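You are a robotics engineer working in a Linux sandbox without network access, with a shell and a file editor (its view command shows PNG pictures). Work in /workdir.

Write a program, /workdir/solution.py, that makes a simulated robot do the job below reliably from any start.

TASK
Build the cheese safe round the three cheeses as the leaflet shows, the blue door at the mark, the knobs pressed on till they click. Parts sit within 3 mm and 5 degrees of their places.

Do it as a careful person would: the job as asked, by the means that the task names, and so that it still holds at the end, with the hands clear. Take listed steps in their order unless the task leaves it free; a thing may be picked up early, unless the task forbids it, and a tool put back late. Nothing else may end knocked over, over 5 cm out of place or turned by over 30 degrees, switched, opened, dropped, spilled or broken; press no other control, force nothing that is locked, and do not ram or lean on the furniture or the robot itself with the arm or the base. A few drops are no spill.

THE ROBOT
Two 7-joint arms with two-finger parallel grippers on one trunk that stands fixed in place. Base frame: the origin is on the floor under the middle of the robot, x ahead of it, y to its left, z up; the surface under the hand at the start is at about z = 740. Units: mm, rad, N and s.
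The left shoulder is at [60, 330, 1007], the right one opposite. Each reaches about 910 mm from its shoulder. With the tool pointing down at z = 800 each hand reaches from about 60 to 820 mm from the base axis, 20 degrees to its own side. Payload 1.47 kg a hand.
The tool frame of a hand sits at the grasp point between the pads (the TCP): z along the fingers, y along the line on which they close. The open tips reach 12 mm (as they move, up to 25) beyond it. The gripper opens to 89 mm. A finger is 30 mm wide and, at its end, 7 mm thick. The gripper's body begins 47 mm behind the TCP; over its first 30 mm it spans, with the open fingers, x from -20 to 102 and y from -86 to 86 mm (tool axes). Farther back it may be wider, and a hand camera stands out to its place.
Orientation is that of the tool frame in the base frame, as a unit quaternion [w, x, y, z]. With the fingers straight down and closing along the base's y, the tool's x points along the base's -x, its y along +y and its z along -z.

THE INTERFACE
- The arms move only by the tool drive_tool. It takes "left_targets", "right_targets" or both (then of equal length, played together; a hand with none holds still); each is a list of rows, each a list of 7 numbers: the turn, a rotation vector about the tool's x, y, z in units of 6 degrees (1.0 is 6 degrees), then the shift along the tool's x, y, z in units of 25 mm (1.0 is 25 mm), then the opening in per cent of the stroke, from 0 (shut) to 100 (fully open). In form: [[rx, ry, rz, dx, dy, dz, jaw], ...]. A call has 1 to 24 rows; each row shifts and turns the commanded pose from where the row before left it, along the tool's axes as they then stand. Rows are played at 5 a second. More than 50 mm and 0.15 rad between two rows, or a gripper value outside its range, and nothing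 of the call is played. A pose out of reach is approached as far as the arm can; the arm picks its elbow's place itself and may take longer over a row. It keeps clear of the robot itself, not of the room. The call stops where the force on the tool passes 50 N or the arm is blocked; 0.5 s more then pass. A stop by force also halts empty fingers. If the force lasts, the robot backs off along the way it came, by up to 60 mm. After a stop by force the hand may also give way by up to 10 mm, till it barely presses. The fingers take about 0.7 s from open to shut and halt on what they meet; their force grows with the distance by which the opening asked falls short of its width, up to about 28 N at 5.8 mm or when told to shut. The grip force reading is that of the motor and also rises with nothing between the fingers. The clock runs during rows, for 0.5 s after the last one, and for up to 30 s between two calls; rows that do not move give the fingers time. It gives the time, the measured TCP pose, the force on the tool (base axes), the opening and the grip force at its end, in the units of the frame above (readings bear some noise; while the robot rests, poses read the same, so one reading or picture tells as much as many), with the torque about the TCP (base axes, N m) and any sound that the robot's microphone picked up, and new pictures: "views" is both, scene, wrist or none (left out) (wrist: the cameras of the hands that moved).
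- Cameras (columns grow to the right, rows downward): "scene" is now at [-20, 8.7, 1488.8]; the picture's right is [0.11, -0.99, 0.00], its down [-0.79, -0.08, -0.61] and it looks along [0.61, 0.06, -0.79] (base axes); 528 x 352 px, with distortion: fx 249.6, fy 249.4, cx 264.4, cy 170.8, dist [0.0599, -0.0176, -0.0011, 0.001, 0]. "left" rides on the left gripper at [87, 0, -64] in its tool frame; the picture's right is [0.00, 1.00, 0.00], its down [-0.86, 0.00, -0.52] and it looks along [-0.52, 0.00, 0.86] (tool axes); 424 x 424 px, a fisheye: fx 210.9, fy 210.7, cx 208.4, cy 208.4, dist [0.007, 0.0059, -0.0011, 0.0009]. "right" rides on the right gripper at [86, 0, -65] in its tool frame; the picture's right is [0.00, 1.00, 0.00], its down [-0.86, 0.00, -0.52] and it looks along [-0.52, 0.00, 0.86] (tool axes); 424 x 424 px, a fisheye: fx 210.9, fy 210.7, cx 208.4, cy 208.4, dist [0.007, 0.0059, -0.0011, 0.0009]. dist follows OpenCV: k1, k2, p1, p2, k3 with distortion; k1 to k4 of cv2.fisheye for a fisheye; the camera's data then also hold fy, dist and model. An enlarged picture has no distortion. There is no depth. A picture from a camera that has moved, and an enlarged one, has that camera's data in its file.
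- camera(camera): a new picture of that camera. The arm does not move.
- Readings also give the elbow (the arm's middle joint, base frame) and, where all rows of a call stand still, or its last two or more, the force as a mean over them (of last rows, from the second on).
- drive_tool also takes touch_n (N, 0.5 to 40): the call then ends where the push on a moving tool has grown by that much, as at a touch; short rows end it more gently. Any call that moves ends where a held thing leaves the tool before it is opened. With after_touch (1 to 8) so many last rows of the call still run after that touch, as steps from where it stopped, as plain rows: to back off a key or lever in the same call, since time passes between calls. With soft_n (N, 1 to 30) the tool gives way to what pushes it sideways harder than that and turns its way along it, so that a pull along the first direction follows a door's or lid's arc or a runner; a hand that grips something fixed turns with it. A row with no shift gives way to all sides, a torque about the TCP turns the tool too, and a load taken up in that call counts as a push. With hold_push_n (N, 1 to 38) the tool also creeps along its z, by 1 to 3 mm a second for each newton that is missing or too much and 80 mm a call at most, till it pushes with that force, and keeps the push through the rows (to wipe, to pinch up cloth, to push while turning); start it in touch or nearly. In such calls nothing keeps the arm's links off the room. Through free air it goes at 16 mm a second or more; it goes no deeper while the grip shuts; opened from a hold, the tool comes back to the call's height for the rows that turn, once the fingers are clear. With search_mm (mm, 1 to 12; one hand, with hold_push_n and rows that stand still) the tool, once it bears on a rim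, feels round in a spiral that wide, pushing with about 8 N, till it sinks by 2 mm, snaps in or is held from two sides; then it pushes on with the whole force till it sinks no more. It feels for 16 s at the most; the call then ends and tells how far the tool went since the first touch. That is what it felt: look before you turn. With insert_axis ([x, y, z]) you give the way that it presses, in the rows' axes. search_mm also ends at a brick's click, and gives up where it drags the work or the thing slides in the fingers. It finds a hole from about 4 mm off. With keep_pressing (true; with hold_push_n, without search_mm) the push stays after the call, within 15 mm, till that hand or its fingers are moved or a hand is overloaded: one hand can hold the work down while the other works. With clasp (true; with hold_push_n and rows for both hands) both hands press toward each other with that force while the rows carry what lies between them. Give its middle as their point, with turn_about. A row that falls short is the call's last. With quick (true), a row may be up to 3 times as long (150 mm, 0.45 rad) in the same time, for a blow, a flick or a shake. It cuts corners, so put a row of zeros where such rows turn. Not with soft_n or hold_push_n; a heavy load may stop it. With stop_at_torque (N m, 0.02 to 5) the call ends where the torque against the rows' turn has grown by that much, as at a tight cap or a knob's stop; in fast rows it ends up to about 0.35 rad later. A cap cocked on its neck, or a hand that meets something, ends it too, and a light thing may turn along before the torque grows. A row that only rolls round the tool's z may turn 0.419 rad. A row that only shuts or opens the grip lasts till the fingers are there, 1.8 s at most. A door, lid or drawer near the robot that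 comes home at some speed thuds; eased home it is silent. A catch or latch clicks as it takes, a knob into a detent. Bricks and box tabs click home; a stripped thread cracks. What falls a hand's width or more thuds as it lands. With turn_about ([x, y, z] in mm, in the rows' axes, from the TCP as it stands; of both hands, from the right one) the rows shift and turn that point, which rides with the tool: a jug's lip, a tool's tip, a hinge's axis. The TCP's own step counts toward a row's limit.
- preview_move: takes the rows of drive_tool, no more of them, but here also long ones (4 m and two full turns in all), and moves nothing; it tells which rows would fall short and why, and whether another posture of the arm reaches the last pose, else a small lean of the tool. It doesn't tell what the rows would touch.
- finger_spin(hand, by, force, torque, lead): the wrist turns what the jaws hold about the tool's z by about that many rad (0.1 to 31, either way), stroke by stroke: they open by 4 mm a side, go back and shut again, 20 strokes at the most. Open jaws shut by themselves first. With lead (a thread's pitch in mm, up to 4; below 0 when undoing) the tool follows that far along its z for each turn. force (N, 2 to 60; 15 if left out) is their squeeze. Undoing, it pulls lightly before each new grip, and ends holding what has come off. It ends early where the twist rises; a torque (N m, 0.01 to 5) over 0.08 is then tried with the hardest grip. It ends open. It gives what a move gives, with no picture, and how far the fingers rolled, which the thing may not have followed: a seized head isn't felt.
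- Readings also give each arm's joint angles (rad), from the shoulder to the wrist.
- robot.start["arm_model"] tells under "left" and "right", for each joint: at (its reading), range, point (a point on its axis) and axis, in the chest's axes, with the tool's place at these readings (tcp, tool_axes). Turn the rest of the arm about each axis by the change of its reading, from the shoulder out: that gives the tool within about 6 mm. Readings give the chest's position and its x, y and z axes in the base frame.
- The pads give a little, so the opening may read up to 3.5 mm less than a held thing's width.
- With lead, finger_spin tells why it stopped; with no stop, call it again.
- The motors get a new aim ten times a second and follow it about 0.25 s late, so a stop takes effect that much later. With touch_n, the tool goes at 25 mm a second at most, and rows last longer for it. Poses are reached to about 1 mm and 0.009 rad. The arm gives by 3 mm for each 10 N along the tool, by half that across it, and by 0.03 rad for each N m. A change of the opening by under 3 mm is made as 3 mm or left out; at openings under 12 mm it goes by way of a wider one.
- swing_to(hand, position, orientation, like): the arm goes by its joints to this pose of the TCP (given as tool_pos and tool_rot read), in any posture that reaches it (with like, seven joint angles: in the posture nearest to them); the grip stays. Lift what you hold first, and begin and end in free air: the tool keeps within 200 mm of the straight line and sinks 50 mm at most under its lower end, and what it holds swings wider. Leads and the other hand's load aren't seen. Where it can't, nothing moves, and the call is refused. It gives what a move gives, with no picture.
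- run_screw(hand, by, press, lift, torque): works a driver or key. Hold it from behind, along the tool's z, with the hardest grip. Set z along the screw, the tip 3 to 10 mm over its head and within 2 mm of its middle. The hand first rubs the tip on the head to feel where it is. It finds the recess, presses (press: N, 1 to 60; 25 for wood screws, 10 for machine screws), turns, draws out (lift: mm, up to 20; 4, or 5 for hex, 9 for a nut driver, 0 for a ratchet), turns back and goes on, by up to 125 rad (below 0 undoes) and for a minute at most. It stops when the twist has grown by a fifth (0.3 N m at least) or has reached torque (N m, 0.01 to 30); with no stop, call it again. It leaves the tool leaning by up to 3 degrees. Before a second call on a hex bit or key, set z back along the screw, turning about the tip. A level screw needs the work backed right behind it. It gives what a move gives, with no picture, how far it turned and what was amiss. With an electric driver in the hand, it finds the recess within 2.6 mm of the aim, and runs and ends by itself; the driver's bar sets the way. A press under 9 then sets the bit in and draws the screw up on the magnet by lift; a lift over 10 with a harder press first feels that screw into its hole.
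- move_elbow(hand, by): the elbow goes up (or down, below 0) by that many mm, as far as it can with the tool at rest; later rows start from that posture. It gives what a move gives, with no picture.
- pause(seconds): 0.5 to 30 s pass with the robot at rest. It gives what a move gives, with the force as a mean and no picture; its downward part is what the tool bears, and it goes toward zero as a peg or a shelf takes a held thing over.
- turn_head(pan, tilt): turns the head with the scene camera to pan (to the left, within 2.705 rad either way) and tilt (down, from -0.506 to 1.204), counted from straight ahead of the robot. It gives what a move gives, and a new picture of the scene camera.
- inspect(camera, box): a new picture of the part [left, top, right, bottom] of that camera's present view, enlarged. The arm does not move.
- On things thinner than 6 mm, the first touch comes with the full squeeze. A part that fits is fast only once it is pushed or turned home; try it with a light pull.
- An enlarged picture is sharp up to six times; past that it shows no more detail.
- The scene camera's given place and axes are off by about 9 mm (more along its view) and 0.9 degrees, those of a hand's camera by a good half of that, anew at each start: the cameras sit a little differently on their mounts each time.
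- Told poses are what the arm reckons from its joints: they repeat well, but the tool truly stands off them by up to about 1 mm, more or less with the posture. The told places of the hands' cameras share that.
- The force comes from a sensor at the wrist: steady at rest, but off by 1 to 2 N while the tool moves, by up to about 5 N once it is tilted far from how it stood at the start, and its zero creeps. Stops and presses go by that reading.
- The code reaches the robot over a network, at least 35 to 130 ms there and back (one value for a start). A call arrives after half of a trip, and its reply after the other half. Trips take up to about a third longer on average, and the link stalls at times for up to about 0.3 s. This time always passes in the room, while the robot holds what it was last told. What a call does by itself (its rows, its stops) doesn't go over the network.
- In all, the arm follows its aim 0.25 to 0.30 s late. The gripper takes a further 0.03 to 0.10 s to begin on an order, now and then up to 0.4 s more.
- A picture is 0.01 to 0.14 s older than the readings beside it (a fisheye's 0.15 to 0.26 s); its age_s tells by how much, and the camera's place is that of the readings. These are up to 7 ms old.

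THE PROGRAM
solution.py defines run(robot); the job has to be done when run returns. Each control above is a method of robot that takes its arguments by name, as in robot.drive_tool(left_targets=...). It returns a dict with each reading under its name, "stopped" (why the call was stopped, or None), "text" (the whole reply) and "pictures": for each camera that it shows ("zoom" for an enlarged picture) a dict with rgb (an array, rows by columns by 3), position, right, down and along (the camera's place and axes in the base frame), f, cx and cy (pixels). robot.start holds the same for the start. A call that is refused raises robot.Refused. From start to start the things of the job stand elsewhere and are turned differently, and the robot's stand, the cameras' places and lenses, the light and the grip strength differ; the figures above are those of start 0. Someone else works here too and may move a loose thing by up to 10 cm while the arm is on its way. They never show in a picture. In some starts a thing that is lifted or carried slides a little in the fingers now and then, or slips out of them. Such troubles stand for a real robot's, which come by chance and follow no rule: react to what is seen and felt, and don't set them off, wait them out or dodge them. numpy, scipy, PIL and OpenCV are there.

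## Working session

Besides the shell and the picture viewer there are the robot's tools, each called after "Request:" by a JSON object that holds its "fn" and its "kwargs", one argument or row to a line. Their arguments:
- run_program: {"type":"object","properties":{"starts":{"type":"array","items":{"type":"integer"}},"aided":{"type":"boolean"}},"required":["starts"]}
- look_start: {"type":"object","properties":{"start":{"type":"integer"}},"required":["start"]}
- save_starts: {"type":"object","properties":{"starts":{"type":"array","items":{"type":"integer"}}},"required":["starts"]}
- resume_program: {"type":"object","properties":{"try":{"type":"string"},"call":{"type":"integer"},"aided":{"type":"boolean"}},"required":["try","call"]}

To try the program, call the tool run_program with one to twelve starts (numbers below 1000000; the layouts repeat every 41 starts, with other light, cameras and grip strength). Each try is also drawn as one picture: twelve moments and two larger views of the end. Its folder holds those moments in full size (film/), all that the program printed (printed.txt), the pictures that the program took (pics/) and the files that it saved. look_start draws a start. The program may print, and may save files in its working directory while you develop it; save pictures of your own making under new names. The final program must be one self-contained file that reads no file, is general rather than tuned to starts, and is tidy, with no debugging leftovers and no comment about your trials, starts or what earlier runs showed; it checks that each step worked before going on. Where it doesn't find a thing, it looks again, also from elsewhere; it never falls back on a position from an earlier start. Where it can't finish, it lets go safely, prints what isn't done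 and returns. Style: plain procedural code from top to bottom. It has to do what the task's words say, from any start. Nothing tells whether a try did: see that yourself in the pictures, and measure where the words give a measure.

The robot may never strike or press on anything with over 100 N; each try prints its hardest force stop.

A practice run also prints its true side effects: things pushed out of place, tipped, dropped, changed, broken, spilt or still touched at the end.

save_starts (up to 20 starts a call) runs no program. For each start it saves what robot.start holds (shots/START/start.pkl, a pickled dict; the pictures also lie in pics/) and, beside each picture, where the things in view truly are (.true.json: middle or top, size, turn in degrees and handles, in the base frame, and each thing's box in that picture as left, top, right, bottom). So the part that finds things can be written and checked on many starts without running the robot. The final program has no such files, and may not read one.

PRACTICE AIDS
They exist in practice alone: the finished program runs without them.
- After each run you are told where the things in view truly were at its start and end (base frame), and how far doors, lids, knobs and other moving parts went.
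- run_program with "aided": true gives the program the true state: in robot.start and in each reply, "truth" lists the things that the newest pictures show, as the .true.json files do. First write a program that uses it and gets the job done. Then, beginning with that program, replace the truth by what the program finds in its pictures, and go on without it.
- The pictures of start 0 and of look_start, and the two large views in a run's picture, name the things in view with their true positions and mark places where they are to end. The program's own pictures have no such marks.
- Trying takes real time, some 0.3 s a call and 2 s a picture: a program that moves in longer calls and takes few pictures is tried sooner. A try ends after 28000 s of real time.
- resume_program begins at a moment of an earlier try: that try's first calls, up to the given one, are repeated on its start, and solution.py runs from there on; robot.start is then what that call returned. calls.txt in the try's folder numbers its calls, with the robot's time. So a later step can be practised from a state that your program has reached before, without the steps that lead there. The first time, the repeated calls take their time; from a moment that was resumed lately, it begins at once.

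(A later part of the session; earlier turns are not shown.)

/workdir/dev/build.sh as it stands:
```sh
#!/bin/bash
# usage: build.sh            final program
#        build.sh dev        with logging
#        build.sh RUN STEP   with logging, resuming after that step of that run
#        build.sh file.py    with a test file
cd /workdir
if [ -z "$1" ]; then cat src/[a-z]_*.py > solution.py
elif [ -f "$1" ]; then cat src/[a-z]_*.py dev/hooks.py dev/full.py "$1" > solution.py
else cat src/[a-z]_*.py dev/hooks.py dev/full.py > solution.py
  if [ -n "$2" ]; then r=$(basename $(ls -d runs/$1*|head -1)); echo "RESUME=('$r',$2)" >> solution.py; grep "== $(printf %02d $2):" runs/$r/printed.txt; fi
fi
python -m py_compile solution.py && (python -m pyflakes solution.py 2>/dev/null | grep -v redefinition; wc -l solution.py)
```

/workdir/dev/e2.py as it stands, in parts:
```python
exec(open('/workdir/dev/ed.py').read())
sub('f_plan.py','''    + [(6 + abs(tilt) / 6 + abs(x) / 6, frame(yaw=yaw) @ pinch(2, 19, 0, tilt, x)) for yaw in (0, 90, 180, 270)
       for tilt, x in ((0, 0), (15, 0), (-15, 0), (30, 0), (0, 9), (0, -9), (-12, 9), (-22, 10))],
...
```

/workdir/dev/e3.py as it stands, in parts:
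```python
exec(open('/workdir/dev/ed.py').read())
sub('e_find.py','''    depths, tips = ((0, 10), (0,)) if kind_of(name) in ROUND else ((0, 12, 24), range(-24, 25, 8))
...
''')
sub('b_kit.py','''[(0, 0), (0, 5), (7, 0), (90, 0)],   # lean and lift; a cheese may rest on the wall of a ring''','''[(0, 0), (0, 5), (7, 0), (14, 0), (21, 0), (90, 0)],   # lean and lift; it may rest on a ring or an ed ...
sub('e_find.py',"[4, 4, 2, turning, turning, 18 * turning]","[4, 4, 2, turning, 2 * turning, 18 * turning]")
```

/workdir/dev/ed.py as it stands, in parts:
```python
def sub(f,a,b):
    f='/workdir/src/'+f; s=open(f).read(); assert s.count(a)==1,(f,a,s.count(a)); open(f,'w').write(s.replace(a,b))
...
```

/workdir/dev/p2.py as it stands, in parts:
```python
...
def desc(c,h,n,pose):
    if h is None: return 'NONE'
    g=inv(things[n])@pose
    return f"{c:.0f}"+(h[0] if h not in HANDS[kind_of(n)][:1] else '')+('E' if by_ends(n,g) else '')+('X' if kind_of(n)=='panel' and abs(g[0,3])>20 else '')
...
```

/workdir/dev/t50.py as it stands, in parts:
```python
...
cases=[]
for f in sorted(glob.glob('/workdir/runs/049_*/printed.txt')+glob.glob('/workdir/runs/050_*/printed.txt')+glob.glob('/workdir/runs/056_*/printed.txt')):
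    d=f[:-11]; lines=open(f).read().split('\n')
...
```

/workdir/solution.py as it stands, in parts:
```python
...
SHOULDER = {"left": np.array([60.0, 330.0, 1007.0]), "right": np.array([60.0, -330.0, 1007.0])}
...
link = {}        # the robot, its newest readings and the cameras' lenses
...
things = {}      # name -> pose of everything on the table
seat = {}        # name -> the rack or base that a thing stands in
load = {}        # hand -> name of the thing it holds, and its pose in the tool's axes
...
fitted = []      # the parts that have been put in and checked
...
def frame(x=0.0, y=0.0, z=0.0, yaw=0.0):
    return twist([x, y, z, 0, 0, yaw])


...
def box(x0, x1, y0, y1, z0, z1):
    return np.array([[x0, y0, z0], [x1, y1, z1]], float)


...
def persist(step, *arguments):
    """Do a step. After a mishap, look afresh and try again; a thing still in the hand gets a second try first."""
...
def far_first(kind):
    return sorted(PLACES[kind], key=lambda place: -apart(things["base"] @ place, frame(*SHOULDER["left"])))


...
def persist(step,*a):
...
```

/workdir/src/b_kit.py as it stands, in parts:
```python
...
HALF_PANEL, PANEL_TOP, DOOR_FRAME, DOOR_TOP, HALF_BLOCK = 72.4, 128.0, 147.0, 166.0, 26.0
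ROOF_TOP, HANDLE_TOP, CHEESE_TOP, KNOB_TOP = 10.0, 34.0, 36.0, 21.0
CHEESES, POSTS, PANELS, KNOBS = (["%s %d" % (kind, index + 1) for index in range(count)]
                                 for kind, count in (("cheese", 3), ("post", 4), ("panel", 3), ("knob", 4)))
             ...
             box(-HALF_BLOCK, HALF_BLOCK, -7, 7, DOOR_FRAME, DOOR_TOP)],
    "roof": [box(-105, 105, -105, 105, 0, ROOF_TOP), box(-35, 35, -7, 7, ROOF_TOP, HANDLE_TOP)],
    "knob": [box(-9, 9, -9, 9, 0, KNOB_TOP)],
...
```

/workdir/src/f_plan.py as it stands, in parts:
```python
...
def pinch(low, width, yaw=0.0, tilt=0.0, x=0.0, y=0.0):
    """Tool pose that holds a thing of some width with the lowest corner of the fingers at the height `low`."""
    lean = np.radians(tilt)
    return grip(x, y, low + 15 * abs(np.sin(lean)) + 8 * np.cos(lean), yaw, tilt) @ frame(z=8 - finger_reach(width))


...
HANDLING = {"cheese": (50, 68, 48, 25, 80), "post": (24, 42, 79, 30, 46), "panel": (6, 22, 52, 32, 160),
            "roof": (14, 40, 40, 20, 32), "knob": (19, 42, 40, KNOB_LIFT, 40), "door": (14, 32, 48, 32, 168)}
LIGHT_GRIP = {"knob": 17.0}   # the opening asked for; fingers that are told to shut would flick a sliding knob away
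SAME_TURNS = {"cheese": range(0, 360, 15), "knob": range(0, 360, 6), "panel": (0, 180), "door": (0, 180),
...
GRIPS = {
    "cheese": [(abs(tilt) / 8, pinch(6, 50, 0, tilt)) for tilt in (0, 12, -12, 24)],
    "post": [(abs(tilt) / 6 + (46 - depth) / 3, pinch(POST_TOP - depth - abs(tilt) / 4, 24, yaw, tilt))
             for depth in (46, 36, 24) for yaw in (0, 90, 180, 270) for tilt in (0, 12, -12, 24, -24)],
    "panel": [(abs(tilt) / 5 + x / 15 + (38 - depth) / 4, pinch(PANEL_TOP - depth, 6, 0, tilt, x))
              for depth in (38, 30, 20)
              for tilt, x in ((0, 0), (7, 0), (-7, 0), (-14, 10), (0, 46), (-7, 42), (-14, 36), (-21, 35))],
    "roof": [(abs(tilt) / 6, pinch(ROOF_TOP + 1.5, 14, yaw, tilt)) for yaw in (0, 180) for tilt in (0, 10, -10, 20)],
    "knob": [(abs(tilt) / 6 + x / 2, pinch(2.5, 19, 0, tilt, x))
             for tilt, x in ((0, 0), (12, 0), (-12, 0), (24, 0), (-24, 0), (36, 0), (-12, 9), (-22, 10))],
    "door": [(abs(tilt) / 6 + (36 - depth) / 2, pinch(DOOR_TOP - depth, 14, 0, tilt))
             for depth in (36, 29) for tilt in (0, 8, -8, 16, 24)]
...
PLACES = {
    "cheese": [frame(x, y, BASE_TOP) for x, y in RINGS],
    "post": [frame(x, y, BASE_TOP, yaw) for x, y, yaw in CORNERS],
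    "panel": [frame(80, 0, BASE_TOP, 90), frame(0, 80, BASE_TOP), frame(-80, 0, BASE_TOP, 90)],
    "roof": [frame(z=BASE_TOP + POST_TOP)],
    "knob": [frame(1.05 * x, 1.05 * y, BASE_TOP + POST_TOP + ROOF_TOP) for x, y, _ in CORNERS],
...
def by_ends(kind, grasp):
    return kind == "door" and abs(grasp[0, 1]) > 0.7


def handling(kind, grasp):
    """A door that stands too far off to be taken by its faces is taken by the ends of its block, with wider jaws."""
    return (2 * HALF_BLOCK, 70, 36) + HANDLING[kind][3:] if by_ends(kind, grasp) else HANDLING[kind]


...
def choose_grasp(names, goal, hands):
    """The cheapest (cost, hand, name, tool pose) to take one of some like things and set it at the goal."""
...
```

```bash
cd /workdir && python - <<'E'
exec(open('dev/ed.py').read())
sub('b_kit.py','ROOF_TOP, HANDLE_TOP, CHEESE_TOP, KNOB_TOP = 10.0, 34.0, 36.0, 21.0','ROOF_TOP, HANDLE_TOP, HALF_HANDLE, CHEESE_TOP, KNOB_TOP = 10.0, 34.0, 35.0, 36.0, 21.0')
sub('b_kit.py','box(-35, 35, -7, 7, ROOF_TOP, HANDLE_TOP)','box(-HALF_HANDLE, HALF_HANDLE, -7, 7, ROOF_TOP, HANDLE_TOP)')
sub('f_plan.py','''LIGHT_GRIP = {''','''# What is too far off to be taken by the faces of its handle is taken by the handle's ends, with these first figures.
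BY_ENDS = {"door": (2 * HALF_BLOCK, 70, 36), "roof": (2 * HALF_HANDLE, 88, 40)}
LIGHT_GRIP = {''')
sub('f_plan.py','''for yaw in (0, 180) for tilt in (0, 10, -10, 20)],
''','''for yaw in (0, 180) for tilt in (0, 10, -10, 20)]
    + [(16 + abs(tilt) / 8, pinch(ROOF_TOP + 1.5, 2 * HALF_HANDLE, yaw, tilt))
       for yaw in (90, 270) for tilt in (0, 12, -12, 24)],
''')
sub('f_plan.py','return kind == "door" and abs(grasp[0, 1]) > 0.7','return kind in BY_ENDS and abs(grasp[0, 1]) > 0.7')
sub('f_plan.py','''    """A door that stands too far off to be taken by its faces is taken by the ends of its block, with wider jaws."""
    return (2 * HALF_BLOCK, 70, 36) + HANDLING[kind][3:] if by_ends(kind, grasp) else HANDLING[kind]''','''    return BY_ENDS[kind] + HANDLING[kind][3:] if by_ends(kind, grasp) else HANDLING[kind]''')
E
awk 'length>120' src/*.py; cat > dev/t52.py <<'E'
src=open('/workdir/dev/p2.py').read().split("if __name__")[0]; exec(src)
A=pickle.load(open('/workdir/dev/layouts2.pkl','rb'))
for s in sorted(A):
    things.clear(); seat.clear(); fitted.clear(); things.update(A[s][0]); seat.update(A[s][1]); link['edge']=A[s][2]
    site=things['base']; home=things['roof']; v=home[:2,3]-np.array(SHOULDER['right'][:2]); v/=np.linalg.norm(v); out=f"{s:2d}"
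    for d in (0,10,30,60,80,100):
        things['roof']=frame(*v*d)@home
        r=choose_grasp(['roof'],site@PLACES['roof'][0],('right',)); out+=f" {desc(*r):>5}"
    if 'E' in out: print(out)
E
python dev/t52.py
cat > dev/x_roof.py <<'E'
GRIPS['roof']=GRIPS['roof'][8:]
def build():
    persist(find_kit)
    persist(place_base)
    for place in far_first("post"):
        persist(install, POSTS, put_post, place)
    persist(install_roof)
    persist(install, KNOBS, put_knob, far_first("knob")[0])
    persist(press, fitted[-1])
E
dev/build.sh dev/x_roof.py
```

```text
 2     3     3     3     5     9   22E
12     5     6     6     9  NONE  NONE
21     3     3     4     7     9   24E
24     3     3     4    10   21E   23E
27     4     4     6     7     9  NONE
32     3     3     4     8    10  NONE
34     4     5     9  NONE  NONE  NONE
36     5     6   22E   24E  NONE  NONE
40   23E   23E   23E  NONE  NONE  NONE
2147 solution.py
```

Request:
{"fn": "run_program", "kwargs": {
  "starts": [204,198,36,24,0,7,16,18,21,100]
}}

```text
start 204: the program ran to its end; ended at 467 s after 248 calls; force stops 0; side effects: none; picture: runs/058_start204/film.png
truly, at the start (base frame, mm): cheese safe base middle [672.0, -23.0, 757.0], turned 177.0 degrees; small round cheese middle [534.0, -238.0, 758.0], turned 36.0 degrees; small round cheese middle [448.0, -285.0, 758.0], turned 53.0 degrees; small round cheese middle [550.0, -345.0, 758.0], turned 22.0 degrees; grooved post middle [516.0, 477.0, 831.0], turned -84.0 degrees; grooved post middle [522.0, 417.0, 831.0], turned -84.0 degrees; grooved post middle [528.0, 357.0, 831.0], turned 96.0 degrees; grooved post middle [535.0, 298.0, 831.0], turned 6.0 degrees; gauze panel middle [676.0, 261.0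, 810.0], turned -110.0 degrees; gauze panel middle [715.0, 246.0, 810.0], turned -110.0 degrees; gauze panel middle [755.0, 232.0, 810.0], turned -110.0 degrees; sliding door panel middle [796.0, 217.0, 829.0], turned -110.0 degrees; cheese safe roof middle [808.0, -316.0, 757.0], turned 115.0 degrees; post knob middle [436.0, 145.0, 750.0], turned 47.0 degrees; post knob middle [475.0, 58.0, 750.0], turned -93.0 degrees; post knob middle [498.0, -24.0, 750.0], turned 45.0 degrees
truly, at the end (base frame, mm): cheese safe base middle [530.0, 40.0, 757.0], turned 180.0 degrees; small round cheese middle [484.0, -236.0, 758.0], turned 50.0 degrees; small round cheese middle [448.0, -285.0, 758.0], turned 53.0 degrees; small round cheese middle [550.0, -345.0, 758.0], turned 22.0 degrees; grooved post middle [609.0, -40.0, 837.0], turned 90.0 degrees; grooved post middle [610.0, 120.0, 837.0], turned 179.0 degrees; grooved post middle [450.0, 120.0, 837.0], turned -90.0 degrees; grooved post middle [450.0, -39.0, 837.0], turned 0.0 degrees; gauze panel middle [676.0, 261.0, 810.0], turned -110.0 degrees; gauze panel middle [715.0, 246.0, 810.0], turned -110.0 degrees; gauze panel middle [755.0, 232.0, 810.0], turned -110.0 degrees; sliding door panel middle [796.0, 217.0, 829.0], turned -110.0 degrees; cheese safe roof middle [530.0, 40.0, 917.0], turned 180.0 degrees; post knob middle [632.0, -385.0, 750.0], turned 29.0 degrees; post knob middle [515.0, -432.0, 750.0], turned -99.0 degrees; post knob middle [611.0, -216.0, 750.0], turned 21.0 degrees
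......................................................................................................................................................................................................................................................................................................................................................................................................................................................................
.......................................................................................................................................................................................................................................................................................................................................................................................................................................................................................................................................................................................................................................................................................................................................................................................................................................................................................................................................................................................................................................
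.......................................................................................................................................................................................................................................................................................................................................................................................................................................................................................................................................................................................................................................................................................................................................................................................................................................................................................................................................................................................................................................
== end 466.7 real 821 fitted 6 troubles None

start 198: the program ran to its end; ended at 569 s after 317 calls; force stops 0; side effects: none; picture: runs/058_start198/film.png
truly, at the start (base frame, mm): cheese safe base middle [780.0, -2.0, 757.0], turned -77.0 degrees; small round cheese middle [564.0, -228.0, 758.0], turned 56.0 degrees; small round cheese middle [564.0, -319.0, 758.0], turned -74.0 degrees; small round cheese middle [650.0, -570.0, 758.0], turned -8.0 degrees; grooved post middle [554.0, 361.0, 831.0], turned -79.0 degrees; grooved post middle [565.0, 302.0, 831.0], turned -79.0 degrees; grooved post middle [577.0, 243.0, 831.0], turned 101.0 degrees; grooved post middle [588.0, 184.0, 831.0], turned 11.0 degrees; gauze panel middle [701.0, 254.0,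 810.0], turned -65.0 degrees; gauze panel middle [739.0, 272.0, 810.0], turned -65.0 degrees; gauze panel middle [778.0, 290.0, 810.0], turned -65.0 degrees; sliding door panel middle [817.0, 308.0, 829.0], turned -65.0 degrees; cheese safe roof middle [758.0, -338.0, 757.0], turned 103.0 degrees; post knob middle [569.0, 35.0, 750.0], turned -7.0 degrees; post knob middle [612.0, 31.0, 750.0], turned -105.0 degrees; post knob middle [601.0, -122.0, 750.0], turned -44.0 degrees
truly, at the end (base frame, mm): cheese safe base middle [600.0, -11.0, 757.0], turned 0.0 degrees; small round cheese middle [564.0, -228.0, 758.0], turned 56.0 degrees; small round cheese middle [564.0, -319.0, 758.0], turned -74.0 degrees; small round cheese middle [650.0, -570.0, 758.0], turned -8.0 degrees; grooved post middle [681.0, -91.0, 838.0], turned 90.0 degrees; grooved post middle [520.0, 69.0, 838.0], turned -90.0 degrees; grooved post middle [520.0, -91.0, 837.0], turned 0.0 degrees; grooved post middle [680.0, 69.0, 837.0], turned -179.0 degrees; gauze panel middle [701.0, 254.0, 810.0], turned -65.0 degrees; gauze panel middle [739.0, 272.0, 810.0], turned -65.0 degrees; gauze panel middle [778.0, 290.0, 810.0], turned -65.0 degrees; sliding door panel middle [817.0, 308.0, 829.0], turned -65.0 degrees; cheese safe roof middle [600.0, -10.0, 917.0], turned 0.0 degrees; post knob middle [588.0, -169.0, 750.0], turned 22.0 degrees; post knob middle [600.0, -468.0, 750.0], turned -103.0 degrees; post knob middle [589.0, -397.0, 750.0], turned -50.0 degrees
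.....................................................................................................................................................................................................................................................................................................................................................................................................................................................................
.......................................................................................................................................................................................................................................................................................................................................................................................................................................................................................................................................................................................................................................................................................................................................................................................................................................................................................................................................................................................................................................
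.......................................................................................................................................................................................................................................................................................................................................................................................................................................................................................................................................................................................................................................................................................................................................................................................................................................................................................................................................................................................................................................
== end 569.3 real 1032 fitted 6 troubles None

start 36: the program ran to its end; ended at 494 s after 260 calls; force stops 0; side effects: none; picture: runs/058_start36/film.png
truly, at the start (base frame, mm): cheese safe base middle [680.0, 20.0, 757.0], turned -78.0 degrees; small round cheese middle [673.0, -193.0, 758.0], turned 117.0 degrees; small round cheese middle [518.0, -155.0, 758.0], turned -160.0 degrees; small round cheese middle [508.0, -265.0, 758.0], turned -117.0 degrees; grooved post middle [458.0, 432.0, 831.0], turned -86.0 degrees; grooved post middle [462.0, 372.0, 831.0], turned -86.0 degrees; grooved post middle [466.0, 312.0, 831.0], turned 94.0 degrees; grooved post middle [470.0, 252.0, 831.0], turned 4.0 degrees; gauze panel middle [573.0, 293.0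, 810.0], turned -96.0 degrees; gauze panel middle [614.0, 288.0, 810.0], turned -96.0 degrees; gauze panel middle [656.0, 284.0, 810.0], turned -96.0 degrees; sliding door panel middle [700.0, 279.0, 829.0], turned -96.0 degrees; cheese safe roof middle [757.0, -390.0, 757.0], turned 74.0 degrees; post knob middle [495.0, 81.0, 750.0], turned 47.0 degrees; post knob middle [476.0, 39.0, 750.0], turned -125.0 degrees; post knob middle [510.0, -87.0, 750.0], turned -124.0 degrees
truly, at the end (base frame, mm): cheese safe base middle [531.0, 59.0, 757.0], turned -90.0 degrees; small round cheese middle [673.0, -193.0, 758.0], turned 117.0 degrees; small round cheese middle [518.0, -155.0, 758.0], turned -160.0 degrees; small round cheese middle [508.0, -265.0, 758.0], turned -117.0 degrees; grooved post middle [610.0, -22.0, 838.0], turned 89.0 degrees; grooved post middle [612.0, 138.0, 837.0], turned 179.0 degrees; grooved post middle [452.0, 139.0, 838.0], turned -90.0 degrees; grooved post middle [450.0, -21.0, 838.0], turned -1.0 degrees; gauze panel middle [573.0, 293.0, 810.0], turned -96.0 degrees; gauze panel middle [614.0, 288.0, 810.0], turned -96.0 degrees; gauze panel middle [656.0, 284.0, 810.0], turned -96.0 degrees; sliding door panel middle [700.0, 279.0, 829.0], turned -96.0 degrees; cheese safe roof middle [532.0, 60.0, 917.0], turned -90.0 degrees; post knob middle [588.0, -301.0, 750.0], turned 47.0 degrees; post knob middle [614.0, -26.0, 921.0], turned -128.0 degrees; post knob middle [528.0, -348.0, 750.0], turned -142.0 degrees
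......................................................................................................................................................................................................................................................................................................................................................................................................................................................................
.......................................................................................................................................................................................................................................................................................................................................................................................................................................................................................................................................................................................................................................................................................................................................................................................................................................................................................................................................................................................................................................
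.......................................................................................................................................................................................................................................................................................................................................................................................................................................................................................................................................................................................................................................................................................................................................................................................................................................................................................................................................................................................................................................
== end 493.6 real 842 fitted 6 troubles None

start 24: the program ran to its end; ended at 449 s after 244 calls; force stops 0; side effects: none; picture: runs/058_start24/film.png
truly, at the start (base frame, mm): cheese safe base middle [708.0, -13.0, 757.0], turned -19.0 degrees; small round cheese middle [546.0, -288.0, 758.0], turned 21.0 degrees; small round cheese middle [457.0, -247.0, 758.0], turned -9.0 degrees; small round cheese middle [480.0, -376.0, 758.0], turned 169.0 degrees; grooved post middle [475.0, 396.0, 831.0], turned -84.0 degrees; grooved post middle [481.0, 337.0, 831.0], turned -84.0 degrees; grooved post middle [488.0, 277.0, 831.0], turned 96.0 degrees; grooved post middle [495.0, 217.0, 831.0], turned 6.0 degrees; gauze panel middle [620.0, 387.0, 810.0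], turned -129.0 degrees; gauze panel middle [652.0, 360.0, 810.0], turned -129.0 degrees; gauze panel middle [685.0, 334.0, 810.0], turned -129.0 degrees; sliding door panel middle [720.0, 307.0, 829.0], turned -129.0 degrees; cheese safe roof middle [724.0, -386.0, 757.0], turned 77.0 degrees; post knob middle [535.0, 97.0, 750.0], turned 36.0 degrees; post knob middle [458.0, -52.0, 750.0], turned -84.0 degrees; post knob middle [567.0, -187.0, 750.0], turned -72.0 degrees
truly, at the end (base frame, mm): cheese safe base middle [530.0, 39.0, 757.0], turned 0.0 degrees; small round cheese middle [546.0, -288.0, 758.0], turned 21.0 degrees; small round cheese middle [457.0, -247.0, 758.0], turned -9.0 degrees; small round cheese middle [480.0, -376.0, 758.0], turned 169.0 degrees; grooved post middle [610.0, -41.0, 838.0], turned 90.0 degrees; grooved post middle [610.0, 119.0, 838.0], turned 180.0 degrees; grooved post middle [450.0, 119.0, 838.0], turned -90.0 degrees; grooved post middle [449.0, -41.0, 837.0], turned 0.0 degrees; gauze panel middle [620.0, 387.0, 810.0], turned -129.0 degrees; gauze panel middle [652.0, 360.0, 810.0], turned -129.0 degrees; gauze panel middle [685.0, 334.0, 810.0], turned -129.0 degrees; sliding door panel middle [720.0, 307.0, 829.0], turned -129.0 degrees; cheese safe roof middle [530.0, 38.0, 917.0], turned 0.0 degrees; post knob middle [624.0, -179.0, 750.0], turned 13.0 degrees; post knob middle [515.0, -456.0, 750.0], turned -89.0 degrees; post knob middle [567.0, -187.0, 750.0], turned -72.0 degrees
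......................................................................................................................................................................................................................................................................................................................................................................................................................................................................
.......................................................................................................................................................................................................................................................................................................................................................................................................................................................................................................................................................................................................................................................................................................................................................................................................................................................................................................................................................................................................................................
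.......................................................................................................................................................................................................................................................................................................................................................................................................................................................................................................................................................................................................................................................................................................................................................................................................................................................................................................................................................................................................................................
== end 448.6 real 804 fitted 6 troubles None

start 0: the program ran to its end; ended at 488 s after 276 calls; force stops 0; side effects: none; picture: runs/058_start0/film.png
truly, at the start (base frame, mm): cheese safe base middle [722.0, -12.0, 757.0], turned 105.0 degrees; small round cheese middle [464.0, -150.0, 758.0], turned 167.0 degrees; small round cheese middle [502.0, -291.0, 758.0], turned -84.0 degrees; small round cheese middle [472.0, -370.0, 758.0], turned -168.0 degrees; grooved post middle [523.0, 276.0, 831.0], turned -91.0 degrees; grooved post middle [522.0, 216.0, 831.0], turned -91.0 degrees; grooved post middle [521.0, 156.0, 831.0], turned 89.0 degrees; grooved post middle [520.0, 96.0, 831.0], turned -1.0 degrees; gauze panel middle [688.0, 324.0, 810.0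], turned -127.0 degrees; gauze panel middle [722.0, 299.0, 810.0], turned -127.0 degrees; gauze panel middle [755.0, 273.0, 810.0], turned -127.0 degrees; sliding door panel middle [790.0, 247.0, 829.0], turned -127.0 degrees; cheese safe roof middle [755.0, -371.0, 757.0], turned -164.0 degrees; post knob middle [538.0, -17.0, 750.0], turned 158.0 degrees; post knob middle [433.0, 140.0, 750.0], turned 163.0 degrees; post knob middle [539.0, -70.0, 750.0], turned 62.0 degrees
truly, at the end (base frame, mm): cheese safe base middle [532.0, -59.0, 757.0], turned 90.0 degrees; small round cheese middle [564.0, -384.0, 758.0], turned 137.0 degrees; small round cheese middle [502.0, -291.0, 758.0], turned -84.0 degrees; small round cheese middle [472.0, -370.0, 758.0], turned -168.0 degrees; grooved post middle [451.0, -139.0, 837.0], turned 0.0 degrees; grooved post middle [451.0, 21.0, 838.0], turned -90.0 degrees; grooved post middle [612.0, 21.0, 837.0], turned 179.0 degrees; grooved post middle [611.0, -139.0, 838.0], turned 90.0 degrees; gauze panel middle [688.0, 324.0, 810.0], turned -127.0 degrees; gauze panel middle [722.0, 299.0, 810.0], turned -127.0 degrees; gauze panel middle [755.0, 273.0, 810.0], turned -127.0 degrees; sliding door panel middle [790.0, 247.0, 829.0], turned -127.0 degrees; cheese safe roof middle [532.0, -59.0, 917.0], turned 90.0 degrees; post knob middle [516.0, -455.0, 750.0], turned 136.0 degrees; post knob middle [433.0, 140.0, 750.0], turned 163.0 degrees; post knob middle [616.0, -143.0, 921.0], turned 62.0 degrees
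......................................................................................................................................................................................................................................................................................................................................................................................................................................................................
.......................................................................................................................................................................................................................................................................................................................................................................................................................................................................................................................................................................................................................................................................................................................................................................................................................................................................................................................................................................................................................................
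.......................................................................................................................................................................................................................................................................................................................................................................................................................................................................................................................................................................................................................................................................................................................................................................................................................................................................................................................................................................................................................................
== end 488.3 real 859 fitted 6 troubles None

start 7: the program ran to its end; ended at 475 s after 255 calls; force stops 0; side effects: none; picture: runs/058_start7/film.png
truly, at the start (base frame, mm): cheese safe base middle [659.0, 78.0, 757.0], turned -139.0 degrees; small round cheese middle [432.0, -143.0, 758.0], turned 122.0 degrees; small round cheese middle [477.0, -235.0, 758.0], turned -80.0 degrees; small round cheese middle [448.0, -362.0, 758.0], turned -122.0 degrees; grooved post middle [550.0, 503.0, 831.0], turned -88.0 degrees; grooved post middle [552.0, 443.0, 831.0], turned -88.0 degrees; grooved post middle [553.0, 383.0, 831.0], turned 92.0 degrees; grooved post middle [555.0, 323.0, 831.0], turned 2.0 degrees; gauze panel middle [669.0, 356.0, 810.0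], turned -97.0 degrees; gauze panel middle [711.0, 350.0, 810.0], turned -97.0 degrees; gauze panel middle [752.0, 345.0, 810.0], turned -97.0 degrees; sliding door panel middle [796.0, 339.0, 829.0], turned -97.0 degrees; cheese safe roof middle [666.0, -281.0, 757.0], turned 29.0 degrees; post knob middle [482.0, 95.0, 750.0], turned -178.0 degrees; post knob middle [463.0, 131.0, 750.0], turned 7.0 degrees; post knob middle [464.0, 50.0, 750.0], turned -134.0 degrees
truly, at the end (base frame, mm): cheese safe base middle [550.0, 100.0, 757.0], turned -165.0 degrees; small round cheese middle [432.0, -143.0, 758.0], turned 122.0 degrees; small round cheese middle [477.0, -235.0, 758.0], turned -80.0 degrees; small round cheese middle [448.0, -362.0, 758.0], turned -122.0 degrees; grooved post middle [649.0, 43.0, 838.0], turned 105.0 degrees; grooved post middle [606.0, 198.0, 837.0], turned -165.0 degrees; grooved post middle [452.0, 156.0, 838.0], turned -74.0 degrees; grooved post middle [494.0, 1.0, 837.0], turned 15.0 degrees; gauze panel middle [669.0, 356.0, 810.0], turned -97.0 degrees; gauze panel middle [711.0, 350.0, 810.0], turned -97.0 degrees; gauze panel middle [752.0, 345.0, 810.0], turned -97.0 degrees; sliding door panel middle [796.0, 339.0, 829.0], turned -97.0 degrees; cheese safe roof middle [550.0, 100.0, 917.0], turned -165.0 degrees; post knob middle [654.0, 40.0, 921.0], turned 178.0 degrees; post knob middle [518.0, -420.0, 750.0], turned -53.0 degrees; post knob middle [553.0, -480.0, 750.0], turned -140.0 degrees
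......................................................................................................................................................................................................................................................................................................................................................................................................................................................................
.......................................................................................................................................................................................................................................................................................................................................................................................................................................................................................................................................................................................................................................................................................................................................................................................................................................................................................................................................................................................................................................
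.......................................................................................................................................................................................................................................................................................................................................................................................................................................................................................................................................................................................................................................................................................................................................................................................................................................................................................................................................................................................................................................
== end 475.1 real 862 fitted 6 troubles None

start 16: the program ran to its end; ended at 452 s after 232 calls; force stops 0; side effects: none; picture: runs/058_start16/film.png
truly, at the start (base frame, mm): cheese safe base middle [500.0, 94.0, 757.0], turned 97.0 degrees; small round cheese middle [332.0, -165.0, 758.0], turned 150.0 degrees; small round cheese middle [331.0, -256.0, 758.0], turned 141.0 degrees; small round cheese middle [309.0, -364.0, 758.0], turned 10.0 degrees; grooved post middle [339.0, 459.0, 831.0], turned -83.0 degrees; grooved post middle [346.0, 399.0, 831.0], turned -83.0 degrees; grooved post middle [353.0, 340.0, 831.0], turned 97.0 degrees; grooved post middle [359.0, 280.0, 831.0], turned 7.0 degrees; gauze panel middle [470.0, 336.0, 810.0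], turned -90.0 degrees; gauze panel middle [512.0, 337.0, 810.0], turned -90.0 degrees; gauze panel middle [554.0, 337.0, 810.0], turned -90.0 degrees; sliding door panel middle [598.0, 337.0, 829.0], turned -90.0 degrees; cheese safe roof middle [534.0, -233.0, 757.0], turned 90.0 degrees; post knob middle [354.0, 138.0, 750.0], turned -13.0 degrees; post knob middle [359.0, 92.0, 750.0], turned -86.0 degrees; post knob middle [280.0, -13.0, 750.0], turned -67.0 degrees
truly, at the end (base frame, mm): cheese safe base middle [500.0, 94.0, 757.0], turned 97.0 degrees; small round cheese middle [332.0, -165.0, 758.0], turned 150.0 degrees; small round cheese middle [331.0, -256.0, 758.0], turned 141.0 degrees; small round cheese middle [309.0, -364.0, 758.0], turned 10.0 degrees; grooved post middle [589.0, 24.0, 837.0], turned 96.0 degrees; grooved post middle [571.0, 183.0, 837.0], turned -174.0 degrees; grooved post middle [412.0, 165.0, 837.0], turned -83.0 degrees; grooved post middle [430.0, 5.0, 837.0], turned 6.0 degrees; gauze panel middle [470.0, 336.0, 810.0], turned -90.0 degrees; gauze panel middle [512.0, 337.0, 810.0], turned -90.0 degrees; gauze panel middle [554.0, 337.0, 810.0], turned -90.0 degrees; sliding door panel middle [598.0, 337.0, 829.0], turned -90.0 degrees; cheese safe roof middle [500.0, 94.0, 917.0], turned 97.0 degrees; post knob middle [594.0, 20.0, 921.0], turned -14.0 degrees; post knob middle [335.0, -24.0, 750.0], turned -87.0 degrees; post knob middle [280.0, -13.0, 750.0], turned -67.0 degrees
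..............................................................................................................................................................................................................................................................................................................................................................................................................
.......................................................................................................................................................................................................................................................................................................................................................................................................................................................................................................................................................................................................................................................................................................................................................................................................................................................................................................................................................................................................................................
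.......................................................................................................................................................................................................................................................................................................................................................................................................................................................................................................................................................................................................................................................................................................................................................................................................................................................................................................................................................................................................................................
== end 452.3 real 778 fitted 6 troubles [(27, 'the fingers met something on their way to the knob')]

start 18: the program ran to its end; ended at 507 s after 252 calls; force stops 0; side effects: none; picture: runs/058_start18/film.png
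truly, at the start (base frame, mm): cheese safe base middle [562.0, 57.0, 757.0], turned -79.0 degrees; small round cheese middle [407.0, -148.0, 758.0], turned -127.0 degrees; small round cheese middle [313.0, -302.0, 758.0], turned -173.0 degrees; small round cheese middle [427.0, -482.0, 758.0], turned -95.0 degrees; grooved post middle [365.0, 450.0, 831.0], turned -83.0 degrees; grooved post middle [372.0, 390.0, 831.0], turned -83.0 degrees; grooved post middle [379.0, 331.0, 831.0], turned 97.0 degrees; grooved post middle [386.0, 271.0, 831.0], turned 7.0 degrees; gauze panel middle [503.0, 301.0, 810.0], turned -65.0 degrees; gauze panel middle [541.0, 319.0, 810.0], turned -65.0 degrees; gauze panel middle [579.0, 336.0, 810.0], turned -65.0 degrees; sliding door panel middle [618.0, 355.0, 829.0], turned -65.0 degrees; cheese safe roof middle [628.0, -293.0, 757.0], turned 179.0 degrees; post knob middle [396.0, 194.0, 750.0], turned -61.0 degrees; post knob middle [390.0, 21.0, 750.0], turned 109.0 degrees; post knob middle [344.0, 47.0, 750.0], turned 4.0 degrees
truly, at the end (base frame, mm): cheese safe base middle [541.0, 49.0, 757.0], turned -79.0 degrees; small round cheese middle [407.0, -148.0, 758.0], turned -127.0 degrees; small round cheese middle [313.0, -302.0, 758.0], turned -173.0 degrees; small round cheese middle [427.0, -482.0, 758.0], turned -95.0 degrees; grooved post middle [635.0, -14.0, 838.0], turned 101.0 degrees; grooved post middle [604.0, 143.0, 837.0], turned -169.0 degrees; grooved post middle [447.0, 112.0, 838.0], turned -79.0 degrees; grooved post middle [478.0, -45.0, 837.0], turned 12.0 degrees; gauze panel middle [503.0, 301.0, 810.0], turned -65.0 degrees; gauze panel middle [541.0, 319.0, 810.0], turned -65.0 degrees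; gauze panel middle [579.0, 336.0, 810.0], turned -65.0 degrees; sliding door panel middle [618.0, 355.0, 829.0], turned -65.0 degrees; cheese safe roof middle [542.0, 49.0, 917.0], turned -79.0 degrees; post knob middle [406.0, -239.0, 750.0], turned -67.0 degrees; post knob middle [407.0, -312.0, 750.0], turned 109.0 degrees; post knob middle [639.0, -17.0, 921.0], turned -1.0 degrees
.............................................................................................................................................................................................................................................................................................................................................................................................................
.......................................................................................................................................................................................................................................................................................................................................................................................................................................................................................................................................................................................................................................................................................................................................................................................................................................................................................................................................................................................................................................
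.......................................................................................................................................................................................................................................................................................................................................................................................................................................................................................................................................................................................................................................................................................................................................................................................................................................................................................................................................................................................................................................
== end 506.6 real 936 fitted 6 troubles [(196, 'the fingers met something on their way to the roof')]

start 21: the program ran to its end; ended at 414 s after 235 calls; force stops 0; side effects: none; picture: runs/058_start21/film.png
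truly, at the start (base frame, mm): cheese safe base middle [594.0, 93.0, 757.0], turned 154.0 degrees; small round cheese middle [385.0, -60.0, 758.0], turned 89.0 degrees; small round cheese middle [468.0, -126.0, 758.0], turned -1.0 degrees; small round cheese middle [419.0, -307.0, 758.0], turned 93.0 degrees; grooved post middle [416.0, 536.0, 831.0], turned -93.0 degrees; grooved post middle [413.0, 476.0, 831.0], turned -93.0 degrees; grooved post middle [410.0, 417.0, 831.0], turned 87.0 degrees; grooved post middle [407.0, 357.0, 831.0], turned -3.0 degrees; gauze panel middle [522.0, 392.0, 810.0], turned -73.0 degrees; gauze panel middle [562.0, 404.0, 810.0], turned -73.0 degrees; gauze panel middle [602.0, 417.0, 810.0], turned -73.0 degrees; sliding door panel middle [644.0, 430.0, 829.0], turned -73.0 degrees; cheese safe roof middle [718.0, -234.0, 757.0], turned -106.0 degrees; post knob middle [510.0, 278.0, 750.0], turned -109.0 degrees; post knob middle [451.0, 261.0, 750.0], turned -160.0 degrees; post knob middle [420.0, 44.0, 750.0], turned -104.0 degrees
truly, at the end (base frame, mm): cheese safe base middle [540.0, 71.0, 757.0], turned 180.0 degrees; small round cheese middle [385.0, -60.0, 758.0], turned 89.0 degrees; small round cheese middle [468.0, -126.0, 758.0], turned -1.0 degrees; small round cheese middle [419.0, -307.0, 758.0], turned 93.0 degrees; grooved post middle [620.0, -9.0, 838.0], turned 90.0 degrees; grooved post middle [620.0, 152.0, 837.0], turned 180.0 degrees; grooved post middle [460.0, 151.0, 838.0], turned -90.0 degrees; grooved post middle [460.0, -9.0, 837.0], turned 0.0 degrees; gauze panel middle [522.0, 392.0, 810.0], turned -73.0 degrees; gauze panel middle [562.0, 404.0, 810.0], turned -73.0 degrees; gauze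 panel middle [602.0, 417.0, 810.0], turned -73.0 degrees; sliding door panel middle [644.0, 430.0, 829.0], turned -73.0 degrees; cheese safe roof middle [540.0, 72.0, 917.0], turned 180.0 degrees; post knob middle [510.0, 278.0, 750.0], turned -109.0 degrees; post knob middle [451.0, 261.0, 750.0], turned -160.0 degrees; post knob middle [624.0, -13.0, 921.0], turned -90.0 degrees
......................................................................................................................................................................................................................................................................................................................................................................................................................................................................
.......................................................................................................................................................................................................................................................................................................................................................................................................................................................................................................................................................................................................................................................................................................................................................................................................................................................................................................................................................................................................................................
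.......................................................................................................................................................................................................................................................................................................................................................................................................................................................................................................................................................................................................................................................................................................................................................................................................................................................................................................................................................................................................................................
== end 413.6 real 716 fitted 6 troubles None

start 100: the program ran to its end; ended at 451 s after 238 calls; force stops 0; side effects: none; picture: runs/058_start100/film.png
truly, at the start (base frame, mm): cheese safe base middle [562.0, 57.0, 757.0], turned -79.0 degrees; small round cheese middle [407.0, -148.0, 758.0], turned -127.0 degrees; small round cheese middle [313.0, -302.0, 758.0], turned -173.0 degrees; small round cheese middle [427.0, -482.0, 758.0], turned -95.0 degrees; grooved post middle [365.0, 450.0, 831.0], turned -83.0 degrees; grooved post middle [372.0, 390.0, 831.0], turned -83.0 degrees; grooved post middle [379.0, 331.0, 831.0], turned 97.0 degrees; grooved post middle [386.0, 271.0, 831.0], turned 7.0 degrees; gauze panel middle [503.0, 301.0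, 810.0], turned -65.0 degrees; gauze panel middle [541.0, 319.0, 810.0], turned -65.0 degrees; gauze panel middle [579.0, 336.0, 810.0], turned -65.0 degrees; sliding door panel middle [618.0, 355.0, 829.0], turned -65.0 degrees; cheese safe roof middle [628.0, -293.0, 757.0], turned 179.0 degrees; post knob middle [396.0, 194.0, 750.0], turned -61.0 degrees; post knob middle [390.0, 21.0, 750.0], turned 109.0 degrees; post knob middle [344.0, 47.0, 750.0], turned 4.0 degrees
truly, at the end (base frame, mm): cheese safe base middle [540.0, 70.0, 757.0], turned -79.0 degrees; small round cheese middle [407.0, -148.0, 758.0], turned -127.0 degrees; small round cheese middle [313.0, -302.0, 758.0], turned -173.0 degrees; small round cheese middle [427.0, -482.0, 758.0], turned -95.0 degrees; grooved post middle [634.0, 7.0, 837.0], turned 101.0 degrees; grooved post middle [603.0, 163.0, 837.0], turned -170.0 degrees; grooved post middle [446.0, 133.0, 837.0], turned -78.0 degrees; grooved post middle [476.0, -24.0, 837.0], turned 11.0 degrees; gauze panel middle [503.0, 301.0, 810.0], turned -65.0 degrees; gauze panel middle [541.0, 319.0, 810.0], turned -65.0 degrees; gauze panel middle [579.0, 336.0, 810.0], turned -65.0 degrees; sliding door panel middle [618.0, 355.0, 829.0], turned -65.0 degrees; cheese safe roof middle [540.0, 70.0, 917.0], turned -79.0 degrees; post knob middle [406.0, -241.0, 750.0], turned -60.0 degrees; post knob middle [406.0, -314.0, 750.0], turned 109.0 degrees; post knob middle [639.0, 3.0, 921.0], turned 2.0 degrees
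......................................................................................................................................................................................................................................................................................................................................................................................................................................................................
.......................................................................................................................................................................................................................................................................................................................................................................................................................................................................................................................................................................................................................................................................................................................................................................................................................................................................................................................................................................................................................................
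.......................................................................................................................................................................................................................................................................................................................................................................................................................................................................................................................................................................................................................................................................................................................................................................................................................................................................................................................................................................................................................................
== end 451.4 real 842 fitted 6 troubles None
```

```bash
cd /workdir && dev/build.sh; grep -B5 -A12 "TROUBLE" runs/058_start18/printed.txt | grep -v "^base\|^\.\.\." | cut -c1-170 | awk '!/fit#/ || NR<7' ; grep "follow" runs/058_start18/printed.txt runs/058_start16/printed.txt | cut -c1-160; grep -h "roof slid" runs/058_*/printed.txt | cut -c1-120; sed -i "s#glob.glob('/workdir/runs/049_\*/printed.txt')+glob.glob('/workdir/runs/050_\*/printed.txt')+glob.glob('/workdir/runs/056_\*/printed.txt')#glob.glob('/workdir/runs/057_*/printed.txt')#" dev/t50.py; python dev/t50.py; grep -B9 -A1 "TROUBLE" runs/057_start157/printed.txt | cut -c1-170; grep -B14 "TROUBLE ('the second" runs/057_start198/printed.txt | cut -c1-170
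```

```text
2009 solution.py
  [190] grasp cost 18.4 right roof at [ 628.05 -292.44  740.  ] tilt 0
  [193] fit#190 roof d[-0.14  0.61  0.   -0.    0.03  0.05] share 1.00 at [ 628.18 -293.05  740.  ] 179.2
  [193] fit#191 roof d[-0.14  0.61  0.   -0.    0.03  0.05] share 1.00 at [ 628.18 -293.05  740.  ] 179.2
  [193] fit#192 roof d[-0.    0.    0.   -0.    0.03  0.  ] share 1.00 at [ 628.18 -293.05  740.  ] 179.2
  [195] drive_tool t=388.5 stopped=stopped in row 8 (right hand): the force on the tool changed by as much as was asked; the commanded pose now lies on the row's line, as
!! [196] t=389.6 TROUBLE ('the fingers met something on their way to the roof',) in take < pick_up < install < install_roof < persist < persist
Mishap: the fingers met something on their way to the roof.
runs/058_start18/printed.txt:  [205] follow roof True [ 628.18 -293.05] -> [ 673.18 -317.05]
  [245] hand#179 roof slid [ 0.48 -0.18 -0.4  -0.05  0.05 -0.03] merit 0.96 
  [205] hand#219 roof slid [-0.05  0.25  0.16 -0.06 -0.14  0.  ] merit 0.97 
  [203] hand#275 roof slid [ 0.29 -0.07 -0.62  0.02 -0.02  0.09] merit 0.97 
  [220] hand#266 roof slid [-0.89  0.5   0.14  0.17 -0.09  0.05] merit 0.93 
  [286] hand#217 roof slid [ 0.29 -0.11 -0.43 -0.2  -0.09  0.07] merit 0.96 
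  [215] hand#173 roof slid [-0.3   0.69 -0.95 -0.23  0.07 -0.15] merit 0.99 
  [206] hand#155 roof slid [-1.18  0.01 -0.17  0.21 -0.06  0.14] merit 0.86 
  [215] hand#204 roof slid [ 0.22 -0.3  -0.38 -0.01 -0.02  0.1 ] merit 0.97 
  [228] hand#190 roof slid [ 1.27 -0.26 -0.52 -0.07  0.14 -0.2 ] merit 0.89 
  [224] hand#199 roof slid [ 0.43 -0.25 -0.6  -0.12  0.13 -0.07] merit 0.86 
057_start130/ n 3 first 323 0.93 [1.43 0.93] w ['52.0'] best wrong None
057_start132/ n 3 first 394 0.92 [-0.31 -1.65] w ['51.9'] best wrong None
057_start145/ n 3 first 268 0.93 [-1.29 -0.07] w ['52.1'] best wrong None
057_start157/ n 19 first 388 0.81 [ 0.61 -1.02] w ['52.0'] best wrong (0.64, np.float64(7.30000684931181))
057_start160/ n 3 first 389 1.0 [-1.23  0.6 ] w ['52.1'] best wrong None
057_start163/ n 3 first 334 0.99 [0.21 0.51] w ['52.1'] best wrong None
057_start171/ n 19 first 323 0.89 [-0.85 -0.92] w ['52.0'] best wrong (0.58, np.float64(7.171568866015261))
057_start173/ n 3 first 340 1.0 [0.81 0.98] w ['51.9'] best wrong None
057_start186/ n 3 first 342 0.93 [-0.22  0.37] w ['52.0'] best wrong None
057_start198/ n 3 first 466 0.92 [0.  1.8] w ['51.9'] best wrong None
057_start201/ n 3 first 333 0.99 [ 2.27 -1.04] w ['52.1'] best wrong None
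  [269] hand#210 post 3 slid [ 0.36  0.06 -0.45  0.04  0.66 -0.02] merit 0.89 
  [270] settle t=482.6 ['left'] ->  pos [513.3 -69.5 897.7] F [-0.1  0.6  0.1] w 24.0 g 25.0 miss [ 0.34 -0.42  0.68] rot [ 0.12 -0.14  0.08]
  [271] drive_tool t=484.2 stopped=stopped in row 4 (left hand): the force on the tool changed by as much as was asked; the commanded pose now lies on the row's line, as 
  [271] lower t=484.2 ['left', 8.0] -> 15.32 pos [514.2 -70.1 893.7] F [-0.2  0.7  0.7] w 24.0 g 24.7 
  [274] hand#211 post 3 slid [ 0.3   0.06 -0.33  0.    1.44  0.26] merit 0.90 
  [276] settle t=495.9 ['left'] ->  pos [519.3 -72.4 898.7] F [-0.1  0.6  0.2] w 24.0 g 24.6 miss [-0.19 -0.03 -0.61] rot [ 0.14  0.38 -0.18]
  [277] drive_tool t=497.4 stopped=stopped in row 4 (left hand): the force on the tool changed by as much as was asked; the commanded pose now lies on the row's line, as 
  [277] lower t=497.4 ['left', 8.0] -> 15.61 pos [519.5 -72.4 893.7] F [-0.1  0.8  1.2] w 24.0 g 25.1 
  [280] hand#212 post 3 slid [-1.31 -0.37 -0.07  0.01  0.4  -0.04] merit 0.84 
!! [280] t=499.4 TROUBLE ('the post does not go into its place',) in set_in < put_post < install < persist < persist < build
Mishap: the post does not go into its place.
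  [451] edge#307 panel 3 slid [-0.03  0.08 -0.    0.03  0.   -0.  ] merit 0.76 
  [451] dip t=677.0 ['left', 10.0] -> False pos [ 636.2   87.6 1023.1] F [ 0.3 -0.5 -0.8] w 6.0 g 26.9 
  [459] settle t=683.5 ['left'] ->  pos [ 635.    90.7 1025.6] F [ 0.  -0.5 -0.8] w 6.0 g 27.1 miss [-1.1   0.39 -0.54] rot [ 0.34 -0.08 -0.22]
  [469] edge#308 panel 3 slid [ 0.06 -0.03 -0.    0.05  0.    0.03] merit 0.79 
  [469] dip t=691.0 ['left', 10.0] -> False pos [ 635.3   90.9 1024.2] F [-0.1 -0.5 -0.4] w 6.0 g 27.4 
  [470] settle t=692.0 ['left'] ->  pos [ 636.1   87.4 1025.1] F [-0.3 -0.2 -0.8] w 6.0 g 27.7 miss [ 0.24  0.27 -0.03] rot [-0.18  0.03  0.12]
  [479] edge#309 panel 3 slid [ 0.01  0.47 -0.    0.19  0.   -0.39] merit 0.69 
  [479] dip t=698.7 ['left', 10.0] -> False pos [ 635.4   87.6 1024. ] F [ 0.1 -0.5 -1.1] w 6.0 g 27.1 
  [485] settle t=703.7 ['left'] ->  pos [ 636.2   89.9 1024.6] F [ 0.  -0.3 -0.5] w 6.0 g 27.1 miss [ 0.33 -0.31  0.48] rot [-0.23  0.04 -0.31]
  [493] edge#310 panel 3 slid [ 0.01 -0.01 -0.   -0.06 -0.   -0.2 ] merit 0.65 
  [493] dip t=709.6 ['left', 10.0] -> False pos [ 636.1   90.2 1023.6] F [ 0.1 -0.5 -1.1] w 6.0 g 26.9 
  [498] settle t=713.7 ['left'] ->  pos [ 634.1   90.1 1024.8] F [ 0.  -0.5 -1. ] w 6.0 g 27.1 miss [-0.24  0.27  0.24] rot [0.28 0.03 0.09]
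  [508] edge#311 panel 3 slid [ 0.09 -0.65 -0.   -0.13  0.    0.61] merit 0.78 
  [508] dip t=721.2 ['left', 10.0] -> False pos [ 634.1   90.1 1022.6] F [-0.4 -0.2 -1.1] w 6.0 g 27.5 
!! [508] t=721.2 TROUBLE ('the second corner does not find its groove',) in thread < slide_home < put_panel < install < persist < persist
```

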